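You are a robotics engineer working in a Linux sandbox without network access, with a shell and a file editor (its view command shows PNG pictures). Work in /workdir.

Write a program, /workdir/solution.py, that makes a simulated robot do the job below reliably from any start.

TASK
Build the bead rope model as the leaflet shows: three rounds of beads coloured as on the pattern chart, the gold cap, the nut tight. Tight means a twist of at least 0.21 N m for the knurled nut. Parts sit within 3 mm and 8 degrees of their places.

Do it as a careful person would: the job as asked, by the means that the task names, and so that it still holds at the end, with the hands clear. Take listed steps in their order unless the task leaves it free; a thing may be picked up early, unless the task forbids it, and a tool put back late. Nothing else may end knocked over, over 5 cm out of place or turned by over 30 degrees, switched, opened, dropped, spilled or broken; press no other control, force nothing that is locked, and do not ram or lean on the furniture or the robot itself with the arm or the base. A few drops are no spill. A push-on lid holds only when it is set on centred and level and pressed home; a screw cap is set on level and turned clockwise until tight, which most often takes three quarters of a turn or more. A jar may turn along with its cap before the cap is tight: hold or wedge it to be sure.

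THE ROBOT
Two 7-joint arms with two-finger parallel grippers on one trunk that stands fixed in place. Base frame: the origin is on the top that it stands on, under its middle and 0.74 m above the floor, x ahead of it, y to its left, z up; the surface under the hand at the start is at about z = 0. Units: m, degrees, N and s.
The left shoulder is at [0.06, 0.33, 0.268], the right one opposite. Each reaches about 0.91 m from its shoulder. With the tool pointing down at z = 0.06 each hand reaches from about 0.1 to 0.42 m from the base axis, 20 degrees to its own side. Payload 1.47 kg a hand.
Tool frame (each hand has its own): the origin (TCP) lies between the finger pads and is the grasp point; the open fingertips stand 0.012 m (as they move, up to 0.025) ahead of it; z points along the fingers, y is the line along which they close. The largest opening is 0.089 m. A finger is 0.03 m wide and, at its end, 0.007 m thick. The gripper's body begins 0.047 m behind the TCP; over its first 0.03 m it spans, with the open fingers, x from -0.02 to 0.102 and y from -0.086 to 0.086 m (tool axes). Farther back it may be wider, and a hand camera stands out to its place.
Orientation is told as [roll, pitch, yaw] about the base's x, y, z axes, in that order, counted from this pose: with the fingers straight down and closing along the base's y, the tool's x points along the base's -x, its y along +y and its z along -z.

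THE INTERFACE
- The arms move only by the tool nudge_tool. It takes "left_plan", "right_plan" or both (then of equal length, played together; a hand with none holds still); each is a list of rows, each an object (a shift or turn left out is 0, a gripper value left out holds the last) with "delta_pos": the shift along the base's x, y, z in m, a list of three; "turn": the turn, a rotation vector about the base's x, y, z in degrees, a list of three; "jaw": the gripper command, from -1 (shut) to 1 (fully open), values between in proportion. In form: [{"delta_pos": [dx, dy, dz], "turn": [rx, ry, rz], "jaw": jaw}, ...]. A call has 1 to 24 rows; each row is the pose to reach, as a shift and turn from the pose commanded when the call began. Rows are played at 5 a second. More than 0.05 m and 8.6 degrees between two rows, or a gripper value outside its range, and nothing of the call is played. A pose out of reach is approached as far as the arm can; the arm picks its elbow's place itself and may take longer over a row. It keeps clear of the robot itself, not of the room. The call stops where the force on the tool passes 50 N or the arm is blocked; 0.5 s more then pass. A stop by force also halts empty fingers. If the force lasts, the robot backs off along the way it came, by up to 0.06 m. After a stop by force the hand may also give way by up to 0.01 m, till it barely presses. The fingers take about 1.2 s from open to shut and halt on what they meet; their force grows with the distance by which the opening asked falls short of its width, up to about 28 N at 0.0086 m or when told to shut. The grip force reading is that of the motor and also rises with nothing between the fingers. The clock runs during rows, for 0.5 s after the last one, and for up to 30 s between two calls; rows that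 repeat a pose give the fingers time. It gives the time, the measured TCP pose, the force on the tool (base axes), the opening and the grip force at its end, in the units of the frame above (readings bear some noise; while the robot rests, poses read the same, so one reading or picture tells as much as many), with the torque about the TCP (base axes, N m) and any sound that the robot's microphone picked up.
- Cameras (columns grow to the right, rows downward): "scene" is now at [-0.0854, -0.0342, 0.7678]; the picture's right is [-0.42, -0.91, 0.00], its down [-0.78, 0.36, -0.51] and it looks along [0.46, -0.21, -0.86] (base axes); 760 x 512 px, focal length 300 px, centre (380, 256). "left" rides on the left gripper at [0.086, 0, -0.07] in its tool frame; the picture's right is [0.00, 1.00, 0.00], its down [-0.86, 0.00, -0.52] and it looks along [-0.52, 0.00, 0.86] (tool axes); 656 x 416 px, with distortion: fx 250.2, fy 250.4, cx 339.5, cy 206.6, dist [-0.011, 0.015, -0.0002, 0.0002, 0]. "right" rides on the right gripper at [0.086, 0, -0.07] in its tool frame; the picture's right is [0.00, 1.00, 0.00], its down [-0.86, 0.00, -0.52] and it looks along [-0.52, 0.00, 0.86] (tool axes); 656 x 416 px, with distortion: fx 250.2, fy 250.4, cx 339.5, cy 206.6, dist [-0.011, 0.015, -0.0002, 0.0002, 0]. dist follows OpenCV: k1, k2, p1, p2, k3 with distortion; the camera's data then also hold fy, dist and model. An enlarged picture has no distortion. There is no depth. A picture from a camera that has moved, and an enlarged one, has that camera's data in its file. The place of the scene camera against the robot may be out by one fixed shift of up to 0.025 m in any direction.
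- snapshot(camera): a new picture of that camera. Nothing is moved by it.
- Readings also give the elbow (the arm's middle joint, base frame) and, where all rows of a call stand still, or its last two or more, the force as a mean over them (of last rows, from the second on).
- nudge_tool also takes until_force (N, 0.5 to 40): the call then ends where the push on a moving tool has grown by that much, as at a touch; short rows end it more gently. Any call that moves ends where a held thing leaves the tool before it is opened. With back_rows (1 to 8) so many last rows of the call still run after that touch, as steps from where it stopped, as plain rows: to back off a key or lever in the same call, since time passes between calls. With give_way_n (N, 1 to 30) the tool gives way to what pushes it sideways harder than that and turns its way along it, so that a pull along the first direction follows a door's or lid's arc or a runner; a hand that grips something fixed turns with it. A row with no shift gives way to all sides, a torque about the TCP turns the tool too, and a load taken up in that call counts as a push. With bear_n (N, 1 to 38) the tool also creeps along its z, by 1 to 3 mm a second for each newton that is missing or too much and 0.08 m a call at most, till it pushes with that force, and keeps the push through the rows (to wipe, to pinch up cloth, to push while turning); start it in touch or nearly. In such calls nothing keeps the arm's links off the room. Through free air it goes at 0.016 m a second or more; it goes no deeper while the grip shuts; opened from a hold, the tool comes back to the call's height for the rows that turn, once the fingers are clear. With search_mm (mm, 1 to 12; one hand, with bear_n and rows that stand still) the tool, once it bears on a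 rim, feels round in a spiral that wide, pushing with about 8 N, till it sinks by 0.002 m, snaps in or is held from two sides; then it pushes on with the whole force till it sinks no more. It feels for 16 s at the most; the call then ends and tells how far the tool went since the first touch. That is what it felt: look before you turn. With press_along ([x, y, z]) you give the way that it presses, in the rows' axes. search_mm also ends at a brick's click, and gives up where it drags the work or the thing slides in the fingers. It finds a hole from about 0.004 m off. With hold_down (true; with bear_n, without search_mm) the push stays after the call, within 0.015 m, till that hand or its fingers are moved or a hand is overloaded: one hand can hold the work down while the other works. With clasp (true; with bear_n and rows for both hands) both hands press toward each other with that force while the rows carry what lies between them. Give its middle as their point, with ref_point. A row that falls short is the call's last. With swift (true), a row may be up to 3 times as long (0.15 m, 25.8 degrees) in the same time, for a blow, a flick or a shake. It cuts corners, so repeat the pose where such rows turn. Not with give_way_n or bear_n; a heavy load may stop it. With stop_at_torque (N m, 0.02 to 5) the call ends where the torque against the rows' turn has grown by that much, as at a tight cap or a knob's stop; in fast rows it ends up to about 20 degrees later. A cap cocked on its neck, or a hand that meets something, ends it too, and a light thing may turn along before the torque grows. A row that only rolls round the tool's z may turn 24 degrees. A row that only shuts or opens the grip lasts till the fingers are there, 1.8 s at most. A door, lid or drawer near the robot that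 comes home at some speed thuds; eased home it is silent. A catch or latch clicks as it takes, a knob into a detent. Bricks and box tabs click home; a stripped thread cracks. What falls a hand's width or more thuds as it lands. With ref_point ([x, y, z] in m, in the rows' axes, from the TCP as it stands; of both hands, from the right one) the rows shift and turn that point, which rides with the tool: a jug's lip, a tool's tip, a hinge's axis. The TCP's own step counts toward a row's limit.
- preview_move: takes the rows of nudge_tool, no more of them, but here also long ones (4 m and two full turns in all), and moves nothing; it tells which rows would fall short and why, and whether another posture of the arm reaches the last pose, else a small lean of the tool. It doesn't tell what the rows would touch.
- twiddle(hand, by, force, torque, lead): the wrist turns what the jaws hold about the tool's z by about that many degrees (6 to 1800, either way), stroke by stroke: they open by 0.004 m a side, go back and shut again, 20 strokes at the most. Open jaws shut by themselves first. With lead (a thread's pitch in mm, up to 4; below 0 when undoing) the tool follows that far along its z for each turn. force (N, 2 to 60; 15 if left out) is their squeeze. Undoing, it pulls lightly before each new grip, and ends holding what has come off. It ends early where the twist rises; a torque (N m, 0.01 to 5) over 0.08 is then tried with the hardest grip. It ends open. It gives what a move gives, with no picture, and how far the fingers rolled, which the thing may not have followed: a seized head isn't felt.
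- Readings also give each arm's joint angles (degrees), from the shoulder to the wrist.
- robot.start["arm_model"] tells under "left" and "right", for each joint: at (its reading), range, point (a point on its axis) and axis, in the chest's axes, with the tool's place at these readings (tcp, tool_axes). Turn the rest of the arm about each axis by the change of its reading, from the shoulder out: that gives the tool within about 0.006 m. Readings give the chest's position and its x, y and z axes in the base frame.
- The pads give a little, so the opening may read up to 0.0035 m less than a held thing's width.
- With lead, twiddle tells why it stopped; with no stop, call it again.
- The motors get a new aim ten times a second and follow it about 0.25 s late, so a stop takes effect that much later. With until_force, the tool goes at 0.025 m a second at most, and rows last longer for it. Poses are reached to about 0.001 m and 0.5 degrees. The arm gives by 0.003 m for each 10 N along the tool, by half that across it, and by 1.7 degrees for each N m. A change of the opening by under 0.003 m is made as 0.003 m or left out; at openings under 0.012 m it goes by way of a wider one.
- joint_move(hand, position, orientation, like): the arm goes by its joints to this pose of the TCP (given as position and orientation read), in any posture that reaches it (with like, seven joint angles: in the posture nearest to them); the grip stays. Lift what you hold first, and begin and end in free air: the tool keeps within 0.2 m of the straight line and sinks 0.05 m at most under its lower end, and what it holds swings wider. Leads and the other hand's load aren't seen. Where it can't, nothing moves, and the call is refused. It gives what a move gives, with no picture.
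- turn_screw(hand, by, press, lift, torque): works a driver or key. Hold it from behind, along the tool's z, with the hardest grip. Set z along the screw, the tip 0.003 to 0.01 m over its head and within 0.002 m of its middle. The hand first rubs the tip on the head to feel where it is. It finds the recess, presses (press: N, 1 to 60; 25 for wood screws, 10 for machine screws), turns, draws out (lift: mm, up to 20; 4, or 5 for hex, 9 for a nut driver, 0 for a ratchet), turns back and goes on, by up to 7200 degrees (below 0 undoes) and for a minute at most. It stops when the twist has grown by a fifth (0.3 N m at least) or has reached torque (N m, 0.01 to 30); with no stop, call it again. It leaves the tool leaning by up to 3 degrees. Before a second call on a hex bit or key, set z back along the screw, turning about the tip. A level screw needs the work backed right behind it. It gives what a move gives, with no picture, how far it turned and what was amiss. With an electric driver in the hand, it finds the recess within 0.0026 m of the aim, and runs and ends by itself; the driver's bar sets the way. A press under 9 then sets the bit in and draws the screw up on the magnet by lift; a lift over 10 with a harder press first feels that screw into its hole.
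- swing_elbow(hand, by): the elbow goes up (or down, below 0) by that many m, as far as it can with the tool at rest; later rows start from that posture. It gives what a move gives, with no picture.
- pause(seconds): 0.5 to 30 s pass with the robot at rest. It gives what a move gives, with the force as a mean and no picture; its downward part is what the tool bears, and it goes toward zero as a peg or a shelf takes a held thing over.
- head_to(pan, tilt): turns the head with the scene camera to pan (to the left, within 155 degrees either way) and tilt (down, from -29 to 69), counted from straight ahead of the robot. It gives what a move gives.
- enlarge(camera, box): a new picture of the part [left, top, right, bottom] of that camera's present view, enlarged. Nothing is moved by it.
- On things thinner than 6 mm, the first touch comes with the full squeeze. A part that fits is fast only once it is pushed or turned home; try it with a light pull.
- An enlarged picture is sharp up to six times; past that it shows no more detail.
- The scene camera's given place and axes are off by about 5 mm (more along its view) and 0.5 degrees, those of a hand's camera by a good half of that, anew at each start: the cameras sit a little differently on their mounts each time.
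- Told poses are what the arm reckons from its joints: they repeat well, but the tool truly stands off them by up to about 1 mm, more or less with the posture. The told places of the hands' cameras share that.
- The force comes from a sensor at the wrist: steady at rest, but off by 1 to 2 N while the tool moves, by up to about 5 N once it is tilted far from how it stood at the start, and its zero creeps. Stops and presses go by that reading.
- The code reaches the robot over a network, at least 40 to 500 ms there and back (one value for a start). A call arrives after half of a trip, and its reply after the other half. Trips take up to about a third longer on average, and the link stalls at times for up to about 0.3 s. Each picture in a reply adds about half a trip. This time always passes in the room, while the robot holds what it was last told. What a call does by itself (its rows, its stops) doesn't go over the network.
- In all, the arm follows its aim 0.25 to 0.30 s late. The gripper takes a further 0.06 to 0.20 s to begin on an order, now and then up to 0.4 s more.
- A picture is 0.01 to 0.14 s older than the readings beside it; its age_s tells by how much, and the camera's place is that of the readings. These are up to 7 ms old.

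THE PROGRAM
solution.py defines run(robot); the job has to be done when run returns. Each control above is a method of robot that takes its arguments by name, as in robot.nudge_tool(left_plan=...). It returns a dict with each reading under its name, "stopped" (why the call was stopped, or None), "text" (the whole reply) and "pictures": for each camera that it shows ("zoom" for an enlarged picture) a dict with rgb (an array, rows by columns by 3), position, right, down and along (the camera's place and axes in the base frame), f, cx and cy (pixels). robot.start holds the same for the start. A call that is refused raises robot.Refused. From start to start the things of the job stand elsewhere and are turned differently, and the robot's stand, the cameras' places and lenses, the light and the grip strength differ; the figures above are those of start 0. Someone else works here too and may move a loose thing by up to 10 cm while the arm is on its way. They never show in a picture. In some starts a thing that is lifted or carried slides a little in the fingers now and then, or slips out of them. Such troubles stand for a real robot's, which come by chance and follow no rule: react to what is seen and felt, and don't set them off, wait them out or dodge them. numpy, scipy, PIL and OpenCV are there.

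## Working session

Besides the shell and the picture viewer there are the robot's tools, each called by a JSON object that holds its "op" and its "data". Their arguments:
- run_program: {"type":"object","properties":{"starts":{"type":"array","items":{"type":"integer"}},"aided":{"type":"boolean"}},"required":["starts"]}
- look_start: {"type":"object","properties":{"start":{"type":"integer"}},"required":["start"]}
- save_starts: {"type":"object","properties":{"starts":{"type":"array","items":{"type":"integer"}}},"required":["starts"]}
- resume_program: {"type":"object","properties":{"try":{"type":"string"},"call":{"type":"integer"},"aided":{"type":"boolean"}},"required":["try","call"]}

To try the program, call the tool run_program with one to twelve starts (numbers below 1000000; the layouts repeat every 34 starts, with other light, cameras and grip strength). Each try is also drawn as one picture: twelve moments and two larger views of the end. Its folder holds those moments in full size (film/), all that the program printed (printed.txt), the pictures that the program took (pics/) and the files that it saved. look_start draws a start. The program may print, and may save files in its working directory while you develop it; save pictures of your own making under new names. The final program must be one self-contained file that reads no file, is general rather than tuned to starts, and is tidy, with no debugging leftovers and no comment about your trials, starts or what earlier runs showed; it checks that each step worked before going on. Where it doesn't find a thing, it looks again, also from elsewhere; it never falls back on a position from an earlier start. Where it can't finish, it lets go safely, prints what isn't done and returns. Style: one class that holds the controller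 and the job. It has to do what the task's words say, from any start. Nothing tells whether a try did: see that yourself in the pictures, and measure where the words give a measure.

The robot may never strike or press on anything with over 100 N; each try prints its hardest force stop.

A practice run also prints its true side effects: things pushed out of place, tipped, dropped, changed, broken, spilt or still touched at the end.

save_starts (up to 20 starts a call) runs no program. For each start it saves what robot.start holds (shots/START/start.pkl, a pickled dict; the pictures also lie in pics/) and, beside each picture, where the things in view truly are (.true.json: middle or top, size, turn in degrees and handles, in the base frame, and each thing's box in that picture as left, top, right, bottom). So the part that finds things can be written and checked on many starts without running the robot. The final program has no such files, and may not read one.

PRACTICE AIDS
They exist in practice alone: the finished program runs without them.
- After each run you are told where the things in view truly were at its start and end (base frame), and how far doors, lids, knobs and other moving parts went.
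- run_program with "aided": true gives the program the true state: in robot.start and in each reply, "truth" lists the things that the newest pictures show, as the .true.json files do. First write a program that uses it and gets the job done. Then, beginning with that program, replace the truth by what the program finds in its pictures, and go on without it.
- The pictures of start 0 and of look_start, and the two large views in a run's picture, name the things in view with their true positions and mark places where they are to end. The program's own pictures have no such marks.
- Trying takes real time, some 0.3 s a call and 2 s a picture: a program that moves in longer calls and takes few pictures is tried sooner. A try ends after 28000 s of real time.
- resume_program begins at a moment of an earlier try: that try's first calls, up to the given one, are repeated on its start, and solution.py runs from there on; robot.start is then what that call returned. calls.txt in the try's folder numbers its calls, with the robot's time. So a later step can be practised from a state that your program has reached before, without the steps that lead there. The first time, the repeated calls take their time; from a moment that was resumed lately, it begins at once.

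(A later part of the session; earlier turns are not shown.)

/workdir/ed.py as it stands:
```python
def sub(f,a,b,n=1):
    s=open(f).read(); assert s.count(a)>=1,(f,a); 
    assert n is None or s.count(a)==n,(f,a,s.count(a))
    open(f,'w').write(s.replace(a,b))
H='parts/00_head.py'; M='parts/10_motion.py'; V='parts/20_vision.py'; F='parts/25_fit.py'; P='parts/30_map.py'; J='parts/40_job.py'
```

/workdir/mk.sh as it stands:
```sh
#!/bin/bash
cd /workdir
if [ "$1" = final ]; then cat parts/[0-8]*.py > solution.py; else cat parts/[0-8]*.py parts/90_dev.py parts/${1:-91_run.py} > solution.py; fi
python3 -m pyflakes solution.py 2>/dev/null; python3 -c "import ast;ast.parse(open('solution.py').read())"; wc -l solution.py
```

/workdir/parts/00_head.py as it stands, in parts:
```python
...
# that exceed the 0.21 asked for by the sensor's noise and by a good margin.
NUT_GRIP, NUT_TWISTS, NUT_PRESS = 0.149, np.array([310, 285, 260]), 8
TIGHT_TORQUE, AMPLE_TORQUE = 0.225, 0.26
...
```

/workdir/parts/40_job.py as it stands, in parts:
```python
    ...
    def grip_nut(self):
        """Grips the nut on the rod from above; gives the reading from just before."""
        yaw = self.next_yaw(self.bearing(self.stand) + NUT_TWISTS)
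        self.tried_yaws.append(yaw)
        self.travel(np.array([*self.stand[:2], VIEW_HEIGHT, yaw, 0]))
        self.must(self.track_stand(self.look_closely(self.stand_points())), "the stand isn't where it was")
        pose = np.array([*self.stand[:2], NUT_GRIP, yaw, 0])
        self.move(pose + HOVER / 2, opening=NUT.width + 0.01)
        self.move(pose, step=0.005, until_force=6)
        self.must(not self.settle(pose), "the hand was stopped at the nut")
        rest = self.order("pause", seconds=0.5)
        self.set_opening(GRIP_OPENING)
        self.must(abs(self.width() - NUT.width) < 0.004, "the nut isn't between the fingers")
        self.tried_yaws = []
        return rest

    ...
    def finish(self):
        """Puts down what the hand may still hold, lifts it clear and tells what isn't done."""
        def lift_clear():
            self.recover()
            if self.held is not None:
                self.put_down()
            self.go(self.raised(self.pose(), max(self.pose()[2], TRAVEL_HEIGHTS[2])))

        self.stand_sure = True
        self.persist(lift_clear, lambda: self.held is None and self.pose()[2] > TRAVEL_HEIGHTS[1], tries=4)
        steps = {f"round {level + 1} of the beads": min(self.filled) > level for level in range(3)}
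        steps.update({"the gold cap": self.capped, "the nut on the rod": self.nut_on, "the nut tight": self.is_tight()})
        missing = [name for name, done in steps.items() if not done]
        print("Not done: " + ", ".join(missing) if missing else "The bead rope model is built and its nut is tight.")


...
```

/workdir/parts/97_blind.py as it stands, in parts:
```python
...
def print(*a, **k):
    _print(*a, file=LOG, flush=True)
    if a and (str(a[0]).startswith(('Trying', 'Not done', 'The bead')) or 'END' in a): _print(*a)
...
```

```bash
cd /workdir; cp final_034.py solution.py; for s in 103 107; do echo == $s; tail -42 runs/036_start$s/log.txt | cut -c1-130 | grep -v "fit_held\|seen_at" | tail -34; done; echo; head -30 runs/036_start22/log.txt | cut -c1-140
```

```text
== 103
1026.1 c933 p200 measure_stand (0, [428.3, -128.6, -106.1])
Trying again: the stand isn't where it was
1032.9 c941 p202 recover (0, [428.3, -128.6, -106.1])
1036.8 c947 p204 fit_stand [428.1, -128.5, -136.5]
1041.7 c953 p206 fit_stand [428.2, -128.6, -136.3]
1041.7 c953 p206 measure_stand (0, [428.3, -128.6, -106.1])
1045.7 c958 p207 fit_stand [428.1, -128.6, -106.1]
1055.7 c966 p207 grip_nut ([0.2, 0.0, 149.1], [0.2, 0.4, 1.0], [-0.07, 0.03, -0.02], [-0.4, 0.0, 1.3], 0.0291, 564)
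1121.6 REPLY twiddle None None | right_position: [0.4283, -0.1284, 0.1456] / right_wrist_force: [-0.1, 0.8, 1.1] / right_mean forc
1125.4 c971 p208 fit_stand [428.1, -128.3, -106.1]
1125.4 c971 p208 confirm (True, [3, 3, 3, 3, 3, 3])
Trying again: the stand isn't where it was
1139.0 c980 p210 recover (0, [428.1, -128.3, -106.1])
1142.8 c986 p212 fit_stand [428.2, -128.1, -135.6]
1147.8 c992 p214 fit_stand [428.0, -128.3, -136.2]
1147.8 c992 p214 measure_stand (0, [428.1, -128.3, -106.1])
Trying again: the stand isn't where it was
1154.8 c1000 p216 recover (0, [428.1, -128.3, -106.1])
1158.7 c1006 p218 fit_stand [428.3, -128.0, -136.2]
1163.7 c1012 p220 fit_stand [428.3, -128.5, -135.5]
1163.7 c1012 p220 measure_stand (0, [428.1, -128.3, -106.1])
1167.7 c1017 p221 fit_stand [428.3, -128.5, -106.1]
1177.6 c1025 p221 grip_nut ([-0.2, 0.0, 148.8], [0.0, 0.7, 1.3], [-0.12, 0.01, -0.01], [-1.3, -0.8, 1.7], 0.0295, 777)
1237.7 REPLY twiddle the twist at the wrist rose to the torque asked for None | right_position: [0.4284, -0.1283, 0.1468] / right_
1241.0 c1030 p222 fit_stand [428.2, -128.3, -106.1]
1241.0 c1030 p222 confirm (True, [3, 3, 3, 3, 3, 3])
Trying again: the stand isn't where it was
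1250.4 c1038 p224 recover (0, [428.2, -128.3, -106.1])
1254.2 c1044 p226 fit_stand [428.4, -128.7, -136.0]
1259.1 c1050 p228 fit_stand [428.3, -128.3, -135.6]
1259.1 c1050 p228 measure_stand (0, [428.2, -128.3, -106.1])
1266.0 c1058 p230 recover (0, [428.2, -128.3, -106.1])
Not done: the nut tight
1267.3 END 870 s real, calls 1059 [3, 3, 3, 3, 3, 3] True True False []
== 107
1026.2 c895 p196 measure_stand (0, [488.4, -263.4, -61.7])
Trying again: the stand isn't where it was
1033.8 c903 p198 recover (0, [488.4, -263.4, -61.7])
1038.1 c909 p200 fit_stand [488.1, -264.1, -91.5]
1043.7 c915 p202 fit_stand [488.1, -263.5, -91.5]
1043.7 c915 p202 measure_stand (0, [488.4, -263.4, -61.7])
1048.1 c920 p203 fit_stand [487.7, -263.7, -61.7]
1058.5 c928 p203 grip_nut ([0.8, 0.0, 149.6], [0.5, 0.2, 0.0], [-0.01, 0.07, -0.01], [1.5, 0.5, 0.3], 0.0296, 549)
1127.1 REPLY twiddle None None | right_position: [0.4885, -0.2637, 0.1458] / right_wrist_force: [0.4, 0.0, -0.3] / right_mean forc
1130.5 c933 p204 fit_stand [488.2, -263.8, -61.7]
1130.5 c933 p204 confirm (True, [3, 3, 3, 3, 3, 3])
Trying again: the stand isn't where it was
1144.6 c942 p206 recover (0, [488.2, -263.8, -61.7])
1148.9 c948 p208 fit_stand [488.2, -263.7, -91.7]
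1154.3 c954 p210 fit_stand [488.1, -263.6, -91.5]
1154.3 c954 p210 measure_stand (0, [488.2, -263.8, -61.7])
Trying again: the stand isn't where it was
1161.7 c962 p212 recover (0, [488.2, -263.8, -61.7])
1166.0 c968 p214 fit_stand [488.1, -263.9, -91.6]
1171.3 c974 p216 fit_stand [487.9, -263.7, -91.7]
1171.3 c974 p216 measure_stand (0, [488.2, -263.8, -61.7])
1175.6 c979 p217 fit_stand [488.2, -263.6, -61.7]
1185.9 c987 p217 grip_nut ([0.6, -0.7, 149.0], [0.3, -0.1, -0.1], [0.02, 0.04, -0.01], [-0.9, -0.5, 0.2], 0.0288, 772)
1247.2 REPLY twiddle the twist at the wrist rose to the torque asked for None | right_position: [0.4886, -0.264, 0.1459] / right_w
1250.6 c992 p218 fit_stand [488.0, -263.7, -61.7]
1250.6 c992 p218 confirm (True, [3, 3, 3, 3, 3, 3])
Trying again: the stand isn't where it was
1260.8 c1000 p220 recover (0, [488.0, -263.7, -61.7])
1265.0 c1006 p222 fit_stand [488.3, -263.8, -91.9]
1270.3 c1012 p224 fit_stand [488.2, -263.8, -91.2]
1270.3 c1012 p224 measure_stand (0, [488.2, -263.8, -121.5])
1277.7 c1020 p226 recover (0, [488.2, -263.8, -121.5])
Not done: the nut tight
1279.1 END 869 s real, calls 1021 [3, 3, 3, 3, 3, 3] True True False []

  25.3 c19 p8 fit_stand [496.2, -245.3, 2.2]
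  31.8 c25 p10 fit_stand [493.6, -241.5, 1.9]
  38.1 c31 p12 fit_stand [497.4, -239.0, 2.0]
  44.5 c37 p14 fit_stand [500.3, -243.1, 2.1]
  44.5 c37 p14 calibrate ([2.3, 1.5, -5.6], [-0.0, 0.0, 0.7], array([ 0.4969, -0.2423,  1.3829]))
  50.5 c42 p15 look_round (20, [496.9, -242.3, -58.6])
  50.5 c42 p15 survey (['pytpyt', 'tpytpy', 'ytpytp'], array([  0.4969,  -0.2423, -58.6171]), {'chart': array([  0.7743,  -0.2544, -48.9462]
  50.5 c42 p15 plan_grip ('pink', [446.4, -397.1], [90.7, 0.0], [0.39, 0.19], np.float64(-0.005))
  60.7 c50 p18 fit_resting (0.68, [0.3, 0.5], [-0.0, 0.0, 1.0])
  67.6 c54 p18 take (0.0288, [-5.2, -0.0, 17.5])
  72.8 c59 p19 fit_held [0.86, [-4.9, -0.0, 17.1], [-0.2, -0.4]]
  72.8 c59 p19 fit_stand [497.1, -242.2, -58.6]
  78.8 c64 p20 fit_held [0.9, [-4.4, -0.0, 16.7], [-0.5, -0.4]]
  78.8 c64 p20 fit_stand [497.0, -242.1, -58.6]
  83.2 c68 p20 line_up (True, 0, 110.0)
  85.6 c69 p20 lower (0, [82.0, 82.1], [-0.6, -0.5, 0.3])
  89.8 c73 p21 fit_stand [497.4, -242.1, -58.6]
  89.8 c73 p21 seen_at (True, 'pink', 0.81, [0.1, 0.5, 1.3], [-0.1, 0.3])
  89.8 c73 p21 confirm (True, [0, 0, 0, 0, 0, 0])
  89.8 c73 p21 plan_grip ('teal', [344.9, -282.5], [219.4, 0.0], [0.19, 0.19], np.float64(-0.005))
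  98.2 c81 p24 fit_resting (0.77, [0.1, -1.0], [-0.0, -0.0, 1.0])
 104.3 c85 p24 take (0.0288, [-5.7, -0.0, 17.7])
 110.9 c90 p25 fit_held [0.84, [-5.3, -0.0, 17.6], [-0.4, 0.1], 'true', [-4.8, 0.6, 18.1], 0]
 110.9 c90 p25 fit_stand [496.5, -242.1, -58.6]
 120.0 c98 p26 fit_held [0.9, [-5.1, -0.1, 17.5], [-0.5, 0.4], 'true', [-4.9, -0.0, 18.1], 0]
 120.0 c98 p26 fit_stand [496.5, -242.3, -58.6]
 121.2 c99 p26 line_up (True, 2, 230.1)
 123.7 c100 p26 lower (2, [82.0, 81.7], [-0.7, -0.8, 0.7])
 128.0 c104 p27 fit_stand [496.5, -242.0, -58.6]
 128.0 c104 p27 seen_at (True, 'teal', 0.79, [-0.6, 0.2, 0.7], [-0.5, -0.4])
```

```bash
cd /workdir; cat > e35.py <<'E'
from ed import *
sub(J,""""the nut isn't between the fingers")
        self.tried_yaws = []
""",""""the nut isn't between the fingers")
        self.tried_yaws.pop()
""")
sub(H,"np.array([310, 285, 260])","np.array([310, 285, 250])")
E
python3 e35.py; ./mk.sh 97_blind.py
```

```text
1743 solution.py
```

{"op": "run_program", "data": {"starts": [22,103,111,113], "aided": true}}

```text
start 22: the program ran to its end; ended at 1302 s after 1032 calls; force stops 0; side effects: none; picture: runs/037_start22/film.png
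truly, at the start (base frame, m): pin stand middle [0.497, -0.242, 0.068], turned -58.0 degrees; pink model bead middle [0.565, -0.624, 0.011], turned -7.0 degrees; yellow model bead middle [0.696, -0.482, 0.011], turned -88.0 degrees; teal model bead middle [0.688, -0.251, 0.011], turned -63.0 degrees; pink model bead middle [0.276, -0.181, 0.011], turned -162.0 degrees; yellow model bead middle [0.172, -0.064, 0.011], turned 26.0 degrees; teal model bead middle [0.469, -0.466, 0.011], turned -142.0 degrees; teal model bead middle [0.623, -0.545, 0.011], turned -98.0 degrees; pink model bead middle [0.403, -0.578, 0.011], turned 108.0 degrees; yellow model bead middle [0.45, -0.11, 0.011], turned 89.0 degrees; teal model bead middle [0.152, -0.211, 0.011], turned 164.0 degrees; pink model bead middle [0.223, -0.243, 0.011], turned 133.0 degrees; yellow model bead middle [0.538, -0.11, 0.011], turned 38.0 degrees; yellow model bead middle [0.734, -0.389, 0.011], turned 120.0 degrees; teal model bead middle [0.344, -0.284, 0.011], turned -44.0 degrees; pink model bead middle [0.635, -0.358, 0.011], turned -176.0 degrees
truly, at the end (base frame, m): pin stand middle [0.497, -0.242, 0.068], turned -58.0 degrees; pink model bead middle [0.512, -0.214, 0.081], turned 34.0 degrees; yellow model bead middle [0.514, -0.27, 0.081], turned -29.0 degrees; teal model bead middle [0.482, -0.272, 0.037], turned -49.0 degrees; pink model bead middle [0.465, -0.244, 0.059], turned -166.0 degrees; yellow model bead middle [0.479, -0.215, 0.081], turned -26.0 degrees; teal model bead middle [0.514, -0.27, 0.059], turned -80.0 degrees; teal model bead middle [0.464, -0.245, 0.081], turned -60.0 degrees; pink model bead middle [0.53, -0.241, 0.059], turned 151.0 degrees; yellow model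 bead middle [0.53, -0.241, 0.037], turned 88.0 degrees; teal model bead middle [0.529, -0.241, 0.081], turned 112.0 degrees; pink model bead middle [0.481, -0.272, 0.081], turned -56.0 degrees; yellow model bead middle [0.465, -0.243, 0.037], turned 14.0 degrees; yellow model bead middle [0.482, -0.272, 0.059], turned 163.0 degrees; teal model bead middle [0.513, -0.213, 0.037], turned -35.0 degrees; pink model bead middle [0.48, -0.215, 0.037], turned -156.0 degrees
Trying again: the stand isn't where it was
Trying again: the stand isn't where it was
Trying again: the stand isn't where it was
Trying again: the stand isn't where it was
The bead rope model is built and its nut is tight.
1301.5 END 846 s real, calls 1032 [3, 3, 3, 3, 3, 3] True True True [17.0, 27.0, 39.0, 25.0, 45.0]

start 103: the program ran to its end; ended at 1287 s after 1057 calls; force stops 0; side effects: none; picture: runs/037_start103/film.png
truly, at the start (base frame, m): pin stand middle [0.428, -0.128, 0.068], turned -47.0 degrees; pink model bead middle [0.346, -0.518, 0.011], turned 155.0 degrees; yellow model bead middle [0.61, -0.285, 0.011], turned -57.0 degrees; teal model bead middle [0.515, -0.369, 0.011], turned -50.0 degrees; pink model bead middle [0.131, -0.204, 0.011], turned -134.0 degrees; yellow model bead middle [0.297, 0.055, 0.011], turned 169.0 degrees; teal model bead middle [0.552, -0.335, 0.011], turned 162.0 degrees; teal model bead middle [0.342, -0.226, 0.011], turned -140.0 degrees; pink model bead middle [0.67, -0.486, 0.011], turned 1.0 degrees; yellow model bead middle [0.262, -0.348, 0.011], turned 21.0 degrees; teal model bead middle [0.277, -0.251, 0.011], turned -119.0 degrees; pink model bead middle [0.46, -0.317, 0.011], turned 5.0 degrees; yellow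 model bead middle [0.37, -0.461, 0.011], turned -176.0 degrees; yellow model bead middle [0.507, -0.524, 0.011], turned 31.0 degrees; teal model bead middle [0.382, 0.02, 0.011], turned -167.0 degrees; pink model bead middle [0.539, -0.166, 0.011], turned 167.0 degrees
truly, at the end (base frame, m): pin stand middle [0.428, -0.128, 0.068], turned -47.0 degrees; pink model bead middle [0.396, -0.136, 0.059], turned -153.0 degrees; yellow model bead middle [0.46, -0.12, 0.037], turned -14.0 degrees; teal model bead middle [0.395, -0.136, 0.081], turned -23.0 degrees; pink model bead middle [0.417, -0.16, 0.081], turned 174.0 degrees; yellow model bead middle [0.396, -0.135, 0.037], turned 134.0 degrees; teal model bead middle [0.405, -0.104, 0.059], turned -151.0 degrees; teal model bead middle [0.419, -0.159, 0.037], turned -136.0 degrees; pink model bead middle [0.437, -0.096, 0.081], turned 52.0 degrees; yellow model bead middle [0.404, -0.104, 0.081], turned 152.0 degrees; pink model bead middle [0.406, -0.104, 0.037], turned 53.0 degrees; yellow model bead middle [0.438, -0.097, 0.059], turned -141.0 degrees; teal model bead middle [0.438, -0.097, 0.037], turned -173.0 degrees; pink model bead middle [0.45, -0.151, 0.037], turned -159.0 degrees; yellow model bead middle [0.418, -0.16, 0.059], turned 99.0 degrees; teal model bead middle [0.459, -0.121, 0.081], turned -146.0 degrees
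Trying again: the stand isn't where it was
Trying again: the stand isn't where it was
The bead rope model is built and its nut is tight.
1286.8 END 803 s real, calls 1057 [3, 3, 3, 3, 3, 3] True True True [15.0, 16.0, 29.0, 46.0, 12.0, 15.0, 24.0, 28.0]

start 111: the program ran to its end; ended at 1354 s after 1041 calls; force stops 0; side effects: none; picture: runs/037_start111/film.png
truly, at the start (base frame, m): pin stand middle [0.474, -0.219, 0.068], turned -45.0 degrees; pink model bead middle [0.561, -0.328, 0.011], turned -49.0 degrees; yellow model bead middle [0.338, -0.259, 0.011], turned 21.0 degrees; teal model bead middle [0.541, -0.64, 0.011], turned -15.0 degrees; pink model bead middle [0.121, -0.112, 0.011], turned -1.0 degrees; yellow model bead middle [0.341, -0.391, 0.011], turned 11.0 degrees; teal model bead middle [0.629, -0.409, 0.011], turned -138.0 degrees; teal model bead middle [0.591, -0.182, 0.011], turned 132.0 degrees; pink model bead middle [0.492, -0.606, 0.011], turned -66.0 degrees; yellow model bead middle [0.213, -0.213, 0.011], turned 71.0 degrees; teal model bead middle [0.396, -0.311, 0.011], turned 5.0 degrees; pink model bead middle [0.328, -0.194, 0.011], turned 53.0 degrees; yellow model bead middle [0.738, -0.438, 0.011], turned -113.0 degrees; yellow model bead middle [0.526, -0.413, 0.011], turned -77.0 degrees; teal model bead middle [0.182, -0.093, 0.011], turned 83.0 degrees; pink model bead middle [0.516, -0.477, 0.011], turned -121.0 degrees
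truly, at the end (base frame, m): pin stand middle [0.474, -0.219, 0.068], turned -45.0 degrees; pink model bead middle [0.45, -0.197, 0.037], turned -32.0 degrees; yellow model bead middle [0.441, -0.228, 0.037], turned -32.0 degrees; teal model bead middle [0.506, -0.211, 0.081], turned -6.0 degrees; pink model bead middle [0.465, -0.251, 0.081], turned -98.0 degrees; yellow model bead middle [0.466, -0.251, 0.059], turned 65.0 degrees; teal model bead middle [0.498, -0.243, 0.059], turned -99.0 degrees; teal model bead middle [0.466, -0.251, 0.037], turned 152.0 degrees; pink model bead middle [0.483, -0.188, 0.081], turned 11.0 degrees; yellow model bead middle [0.45, -0.196, 0.081], turned 162.0 degrees; teal model bead middle [0.483, -0.187, 0.037], turned 12.0 degrees; pink model bead middle [0.497, -0.243, 0.037], turned 82.0 degrees; yellow model bead middle [0.497, -0.242, 0.081], turned -51.0 degrees; yellow model bead middle [0.483, -0.188, 0.059], turned -41.0 degrees; teal model bead middle [0.442, -0.228, 0.081], turned 11.0 degrees; pink model bead middle [0.442, -0.228, 0.059], turned -84.0 degrees
Trying again: the stand isn't where it was
Trying again: the stand isn't where it was
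Trying again: the stand isn't where it was
Trying again: the stand isn't where it was
The bead rope model is built and its nut is tight.
1354.0 END 956 s real, calls 1041 [3, 3, 3, 3, 3, 3] True True True [17.0, 29.0, 35.0, 38.0]

start 113: the program ran to its end; ended at 1503 s after 1078 calls; force stops 0; side effects: none; picture: runs/037_start113/film.png
truly, at the start (base frame, m): pin stand middle [0.481, -0.252, 0.068], turned -135.0 degrees; pink model bead middle [0.263, -0.23, 0.011], turned 96.0 degrees; yellow model bead middle [0.414, -0.398, 0.011], turned -11.0 degrees; teal model bead middle [0.653, -0.498, 0.011], turned -52.0 degrees; pink model bead middle [0.321, -0.201, 0.011], turned -26.0 degrees; yellow model bead middle [0.216, -0.077, 0.011], turned 55.0 degrees; teal model bead middle [0.227, -0.164, 0.011], turned -18.0 degrees; pink model bead middle [0.336, -0.416, 0.011], turned 81.0 degrees; yellow model bead middle [0.153, -0.046, 0.011], turned 173.0 degrees; teal model bead middle [0.155, -0.127, 0.011], turned -81.0 degrees; pink model bead middle [0.202, -0.356, 0.011], turned -140.0 degrees; yellow model bead middle [0.614, -0.194, 0.011], turned -114.0 degrees; yellow model bead middle [0.361, -0.3, 0.011], turned -8.0 degrees; teal model bead middle [0.219, 0.019, 0.011], turned -81.0 degrees; pink model bead middle [0.492, -0.511, 0.011], turned 119.0 degrees; yellow model bead middle [0.117, -0.192, 0.011], turned -122.0 degrees
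truly, at the end (base frame, m): pin stand middle [0.481, -0.252, 0.068], turned -135.0 degrees; pink model bead middle [0.458, -0.275, 0.059], turned 101.0 degrees; yellow model bead middle [0.504, -0.229, 0.037], turned 26.0 degrees; teal model bead middle [0.449, -0.244, 0.059], turned -7.0 degrees; pink model bead middle [0.512, -0.261, 0.037], turned -41.0 degrees; yellow model bead middle [0.472, -0.221, 0.059], turned 29.0 degrees; teal model bead middle [0.513, -0.26, 0.059], turned 79.0 degrees; teal model bead middle [0.49, -0.283, 0.037], turned -50.0 degrees; pink model bead middle [0.449, -0.244, 0.037], turned 169.0 degrees; yellow model bead middle [0.513, -0.26, 0.081], turned 140.0 degrees; teal model bead middle [0.458, -0.276, 0.081], turned -105.0 degrees; pink model bead middle [0.49, -0.284, 0.081], turned -109.0 degrees; yellow model bead middle [0.49, -0.283, 0.059], turned -95.0 degrees; yellow model bead middle [0.457, -0.275, 0.037], turned 12.0 degrees; teal model bead middle [0.504, -0.229, 0.081], turned -152.0 degrees; pink model bead middle [0.505, -0.229, 0.059], turned 130.0 degrees
Trying again: a part slipped out of the fingers
Trying again: the stand isn't where it was
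Trying again: the stand isn't where it was
Trying again: the stand isn't where it was
Trying again: the stand isn't where it was
The bead rope model is built and its nut is tight.
1502.5 END 959 s real, calls 1078 [3, 3, 3, 3, 3, 3] True True True [16.0, 21.0, 33.0, 40.0, 34.0]
```

```bash
cd /workdir; cat > e36.py <<'E'
from ed import *
sub(J,"""        print("Not done: " + ", ".join(missing) if missing else "The bead rope model is built and its nut is tight.")
""","""        if missing:
            print("Not done: " + ", ".join(missing))
        else:
            print(f"The bead rope model is built and its nut is tight: it bore {max(self.torques):.2f} N m.")
""")
E
python3 e36.py; ./mk.sh; cp -r parts parts_038
```

```text
1725 solution.py
```

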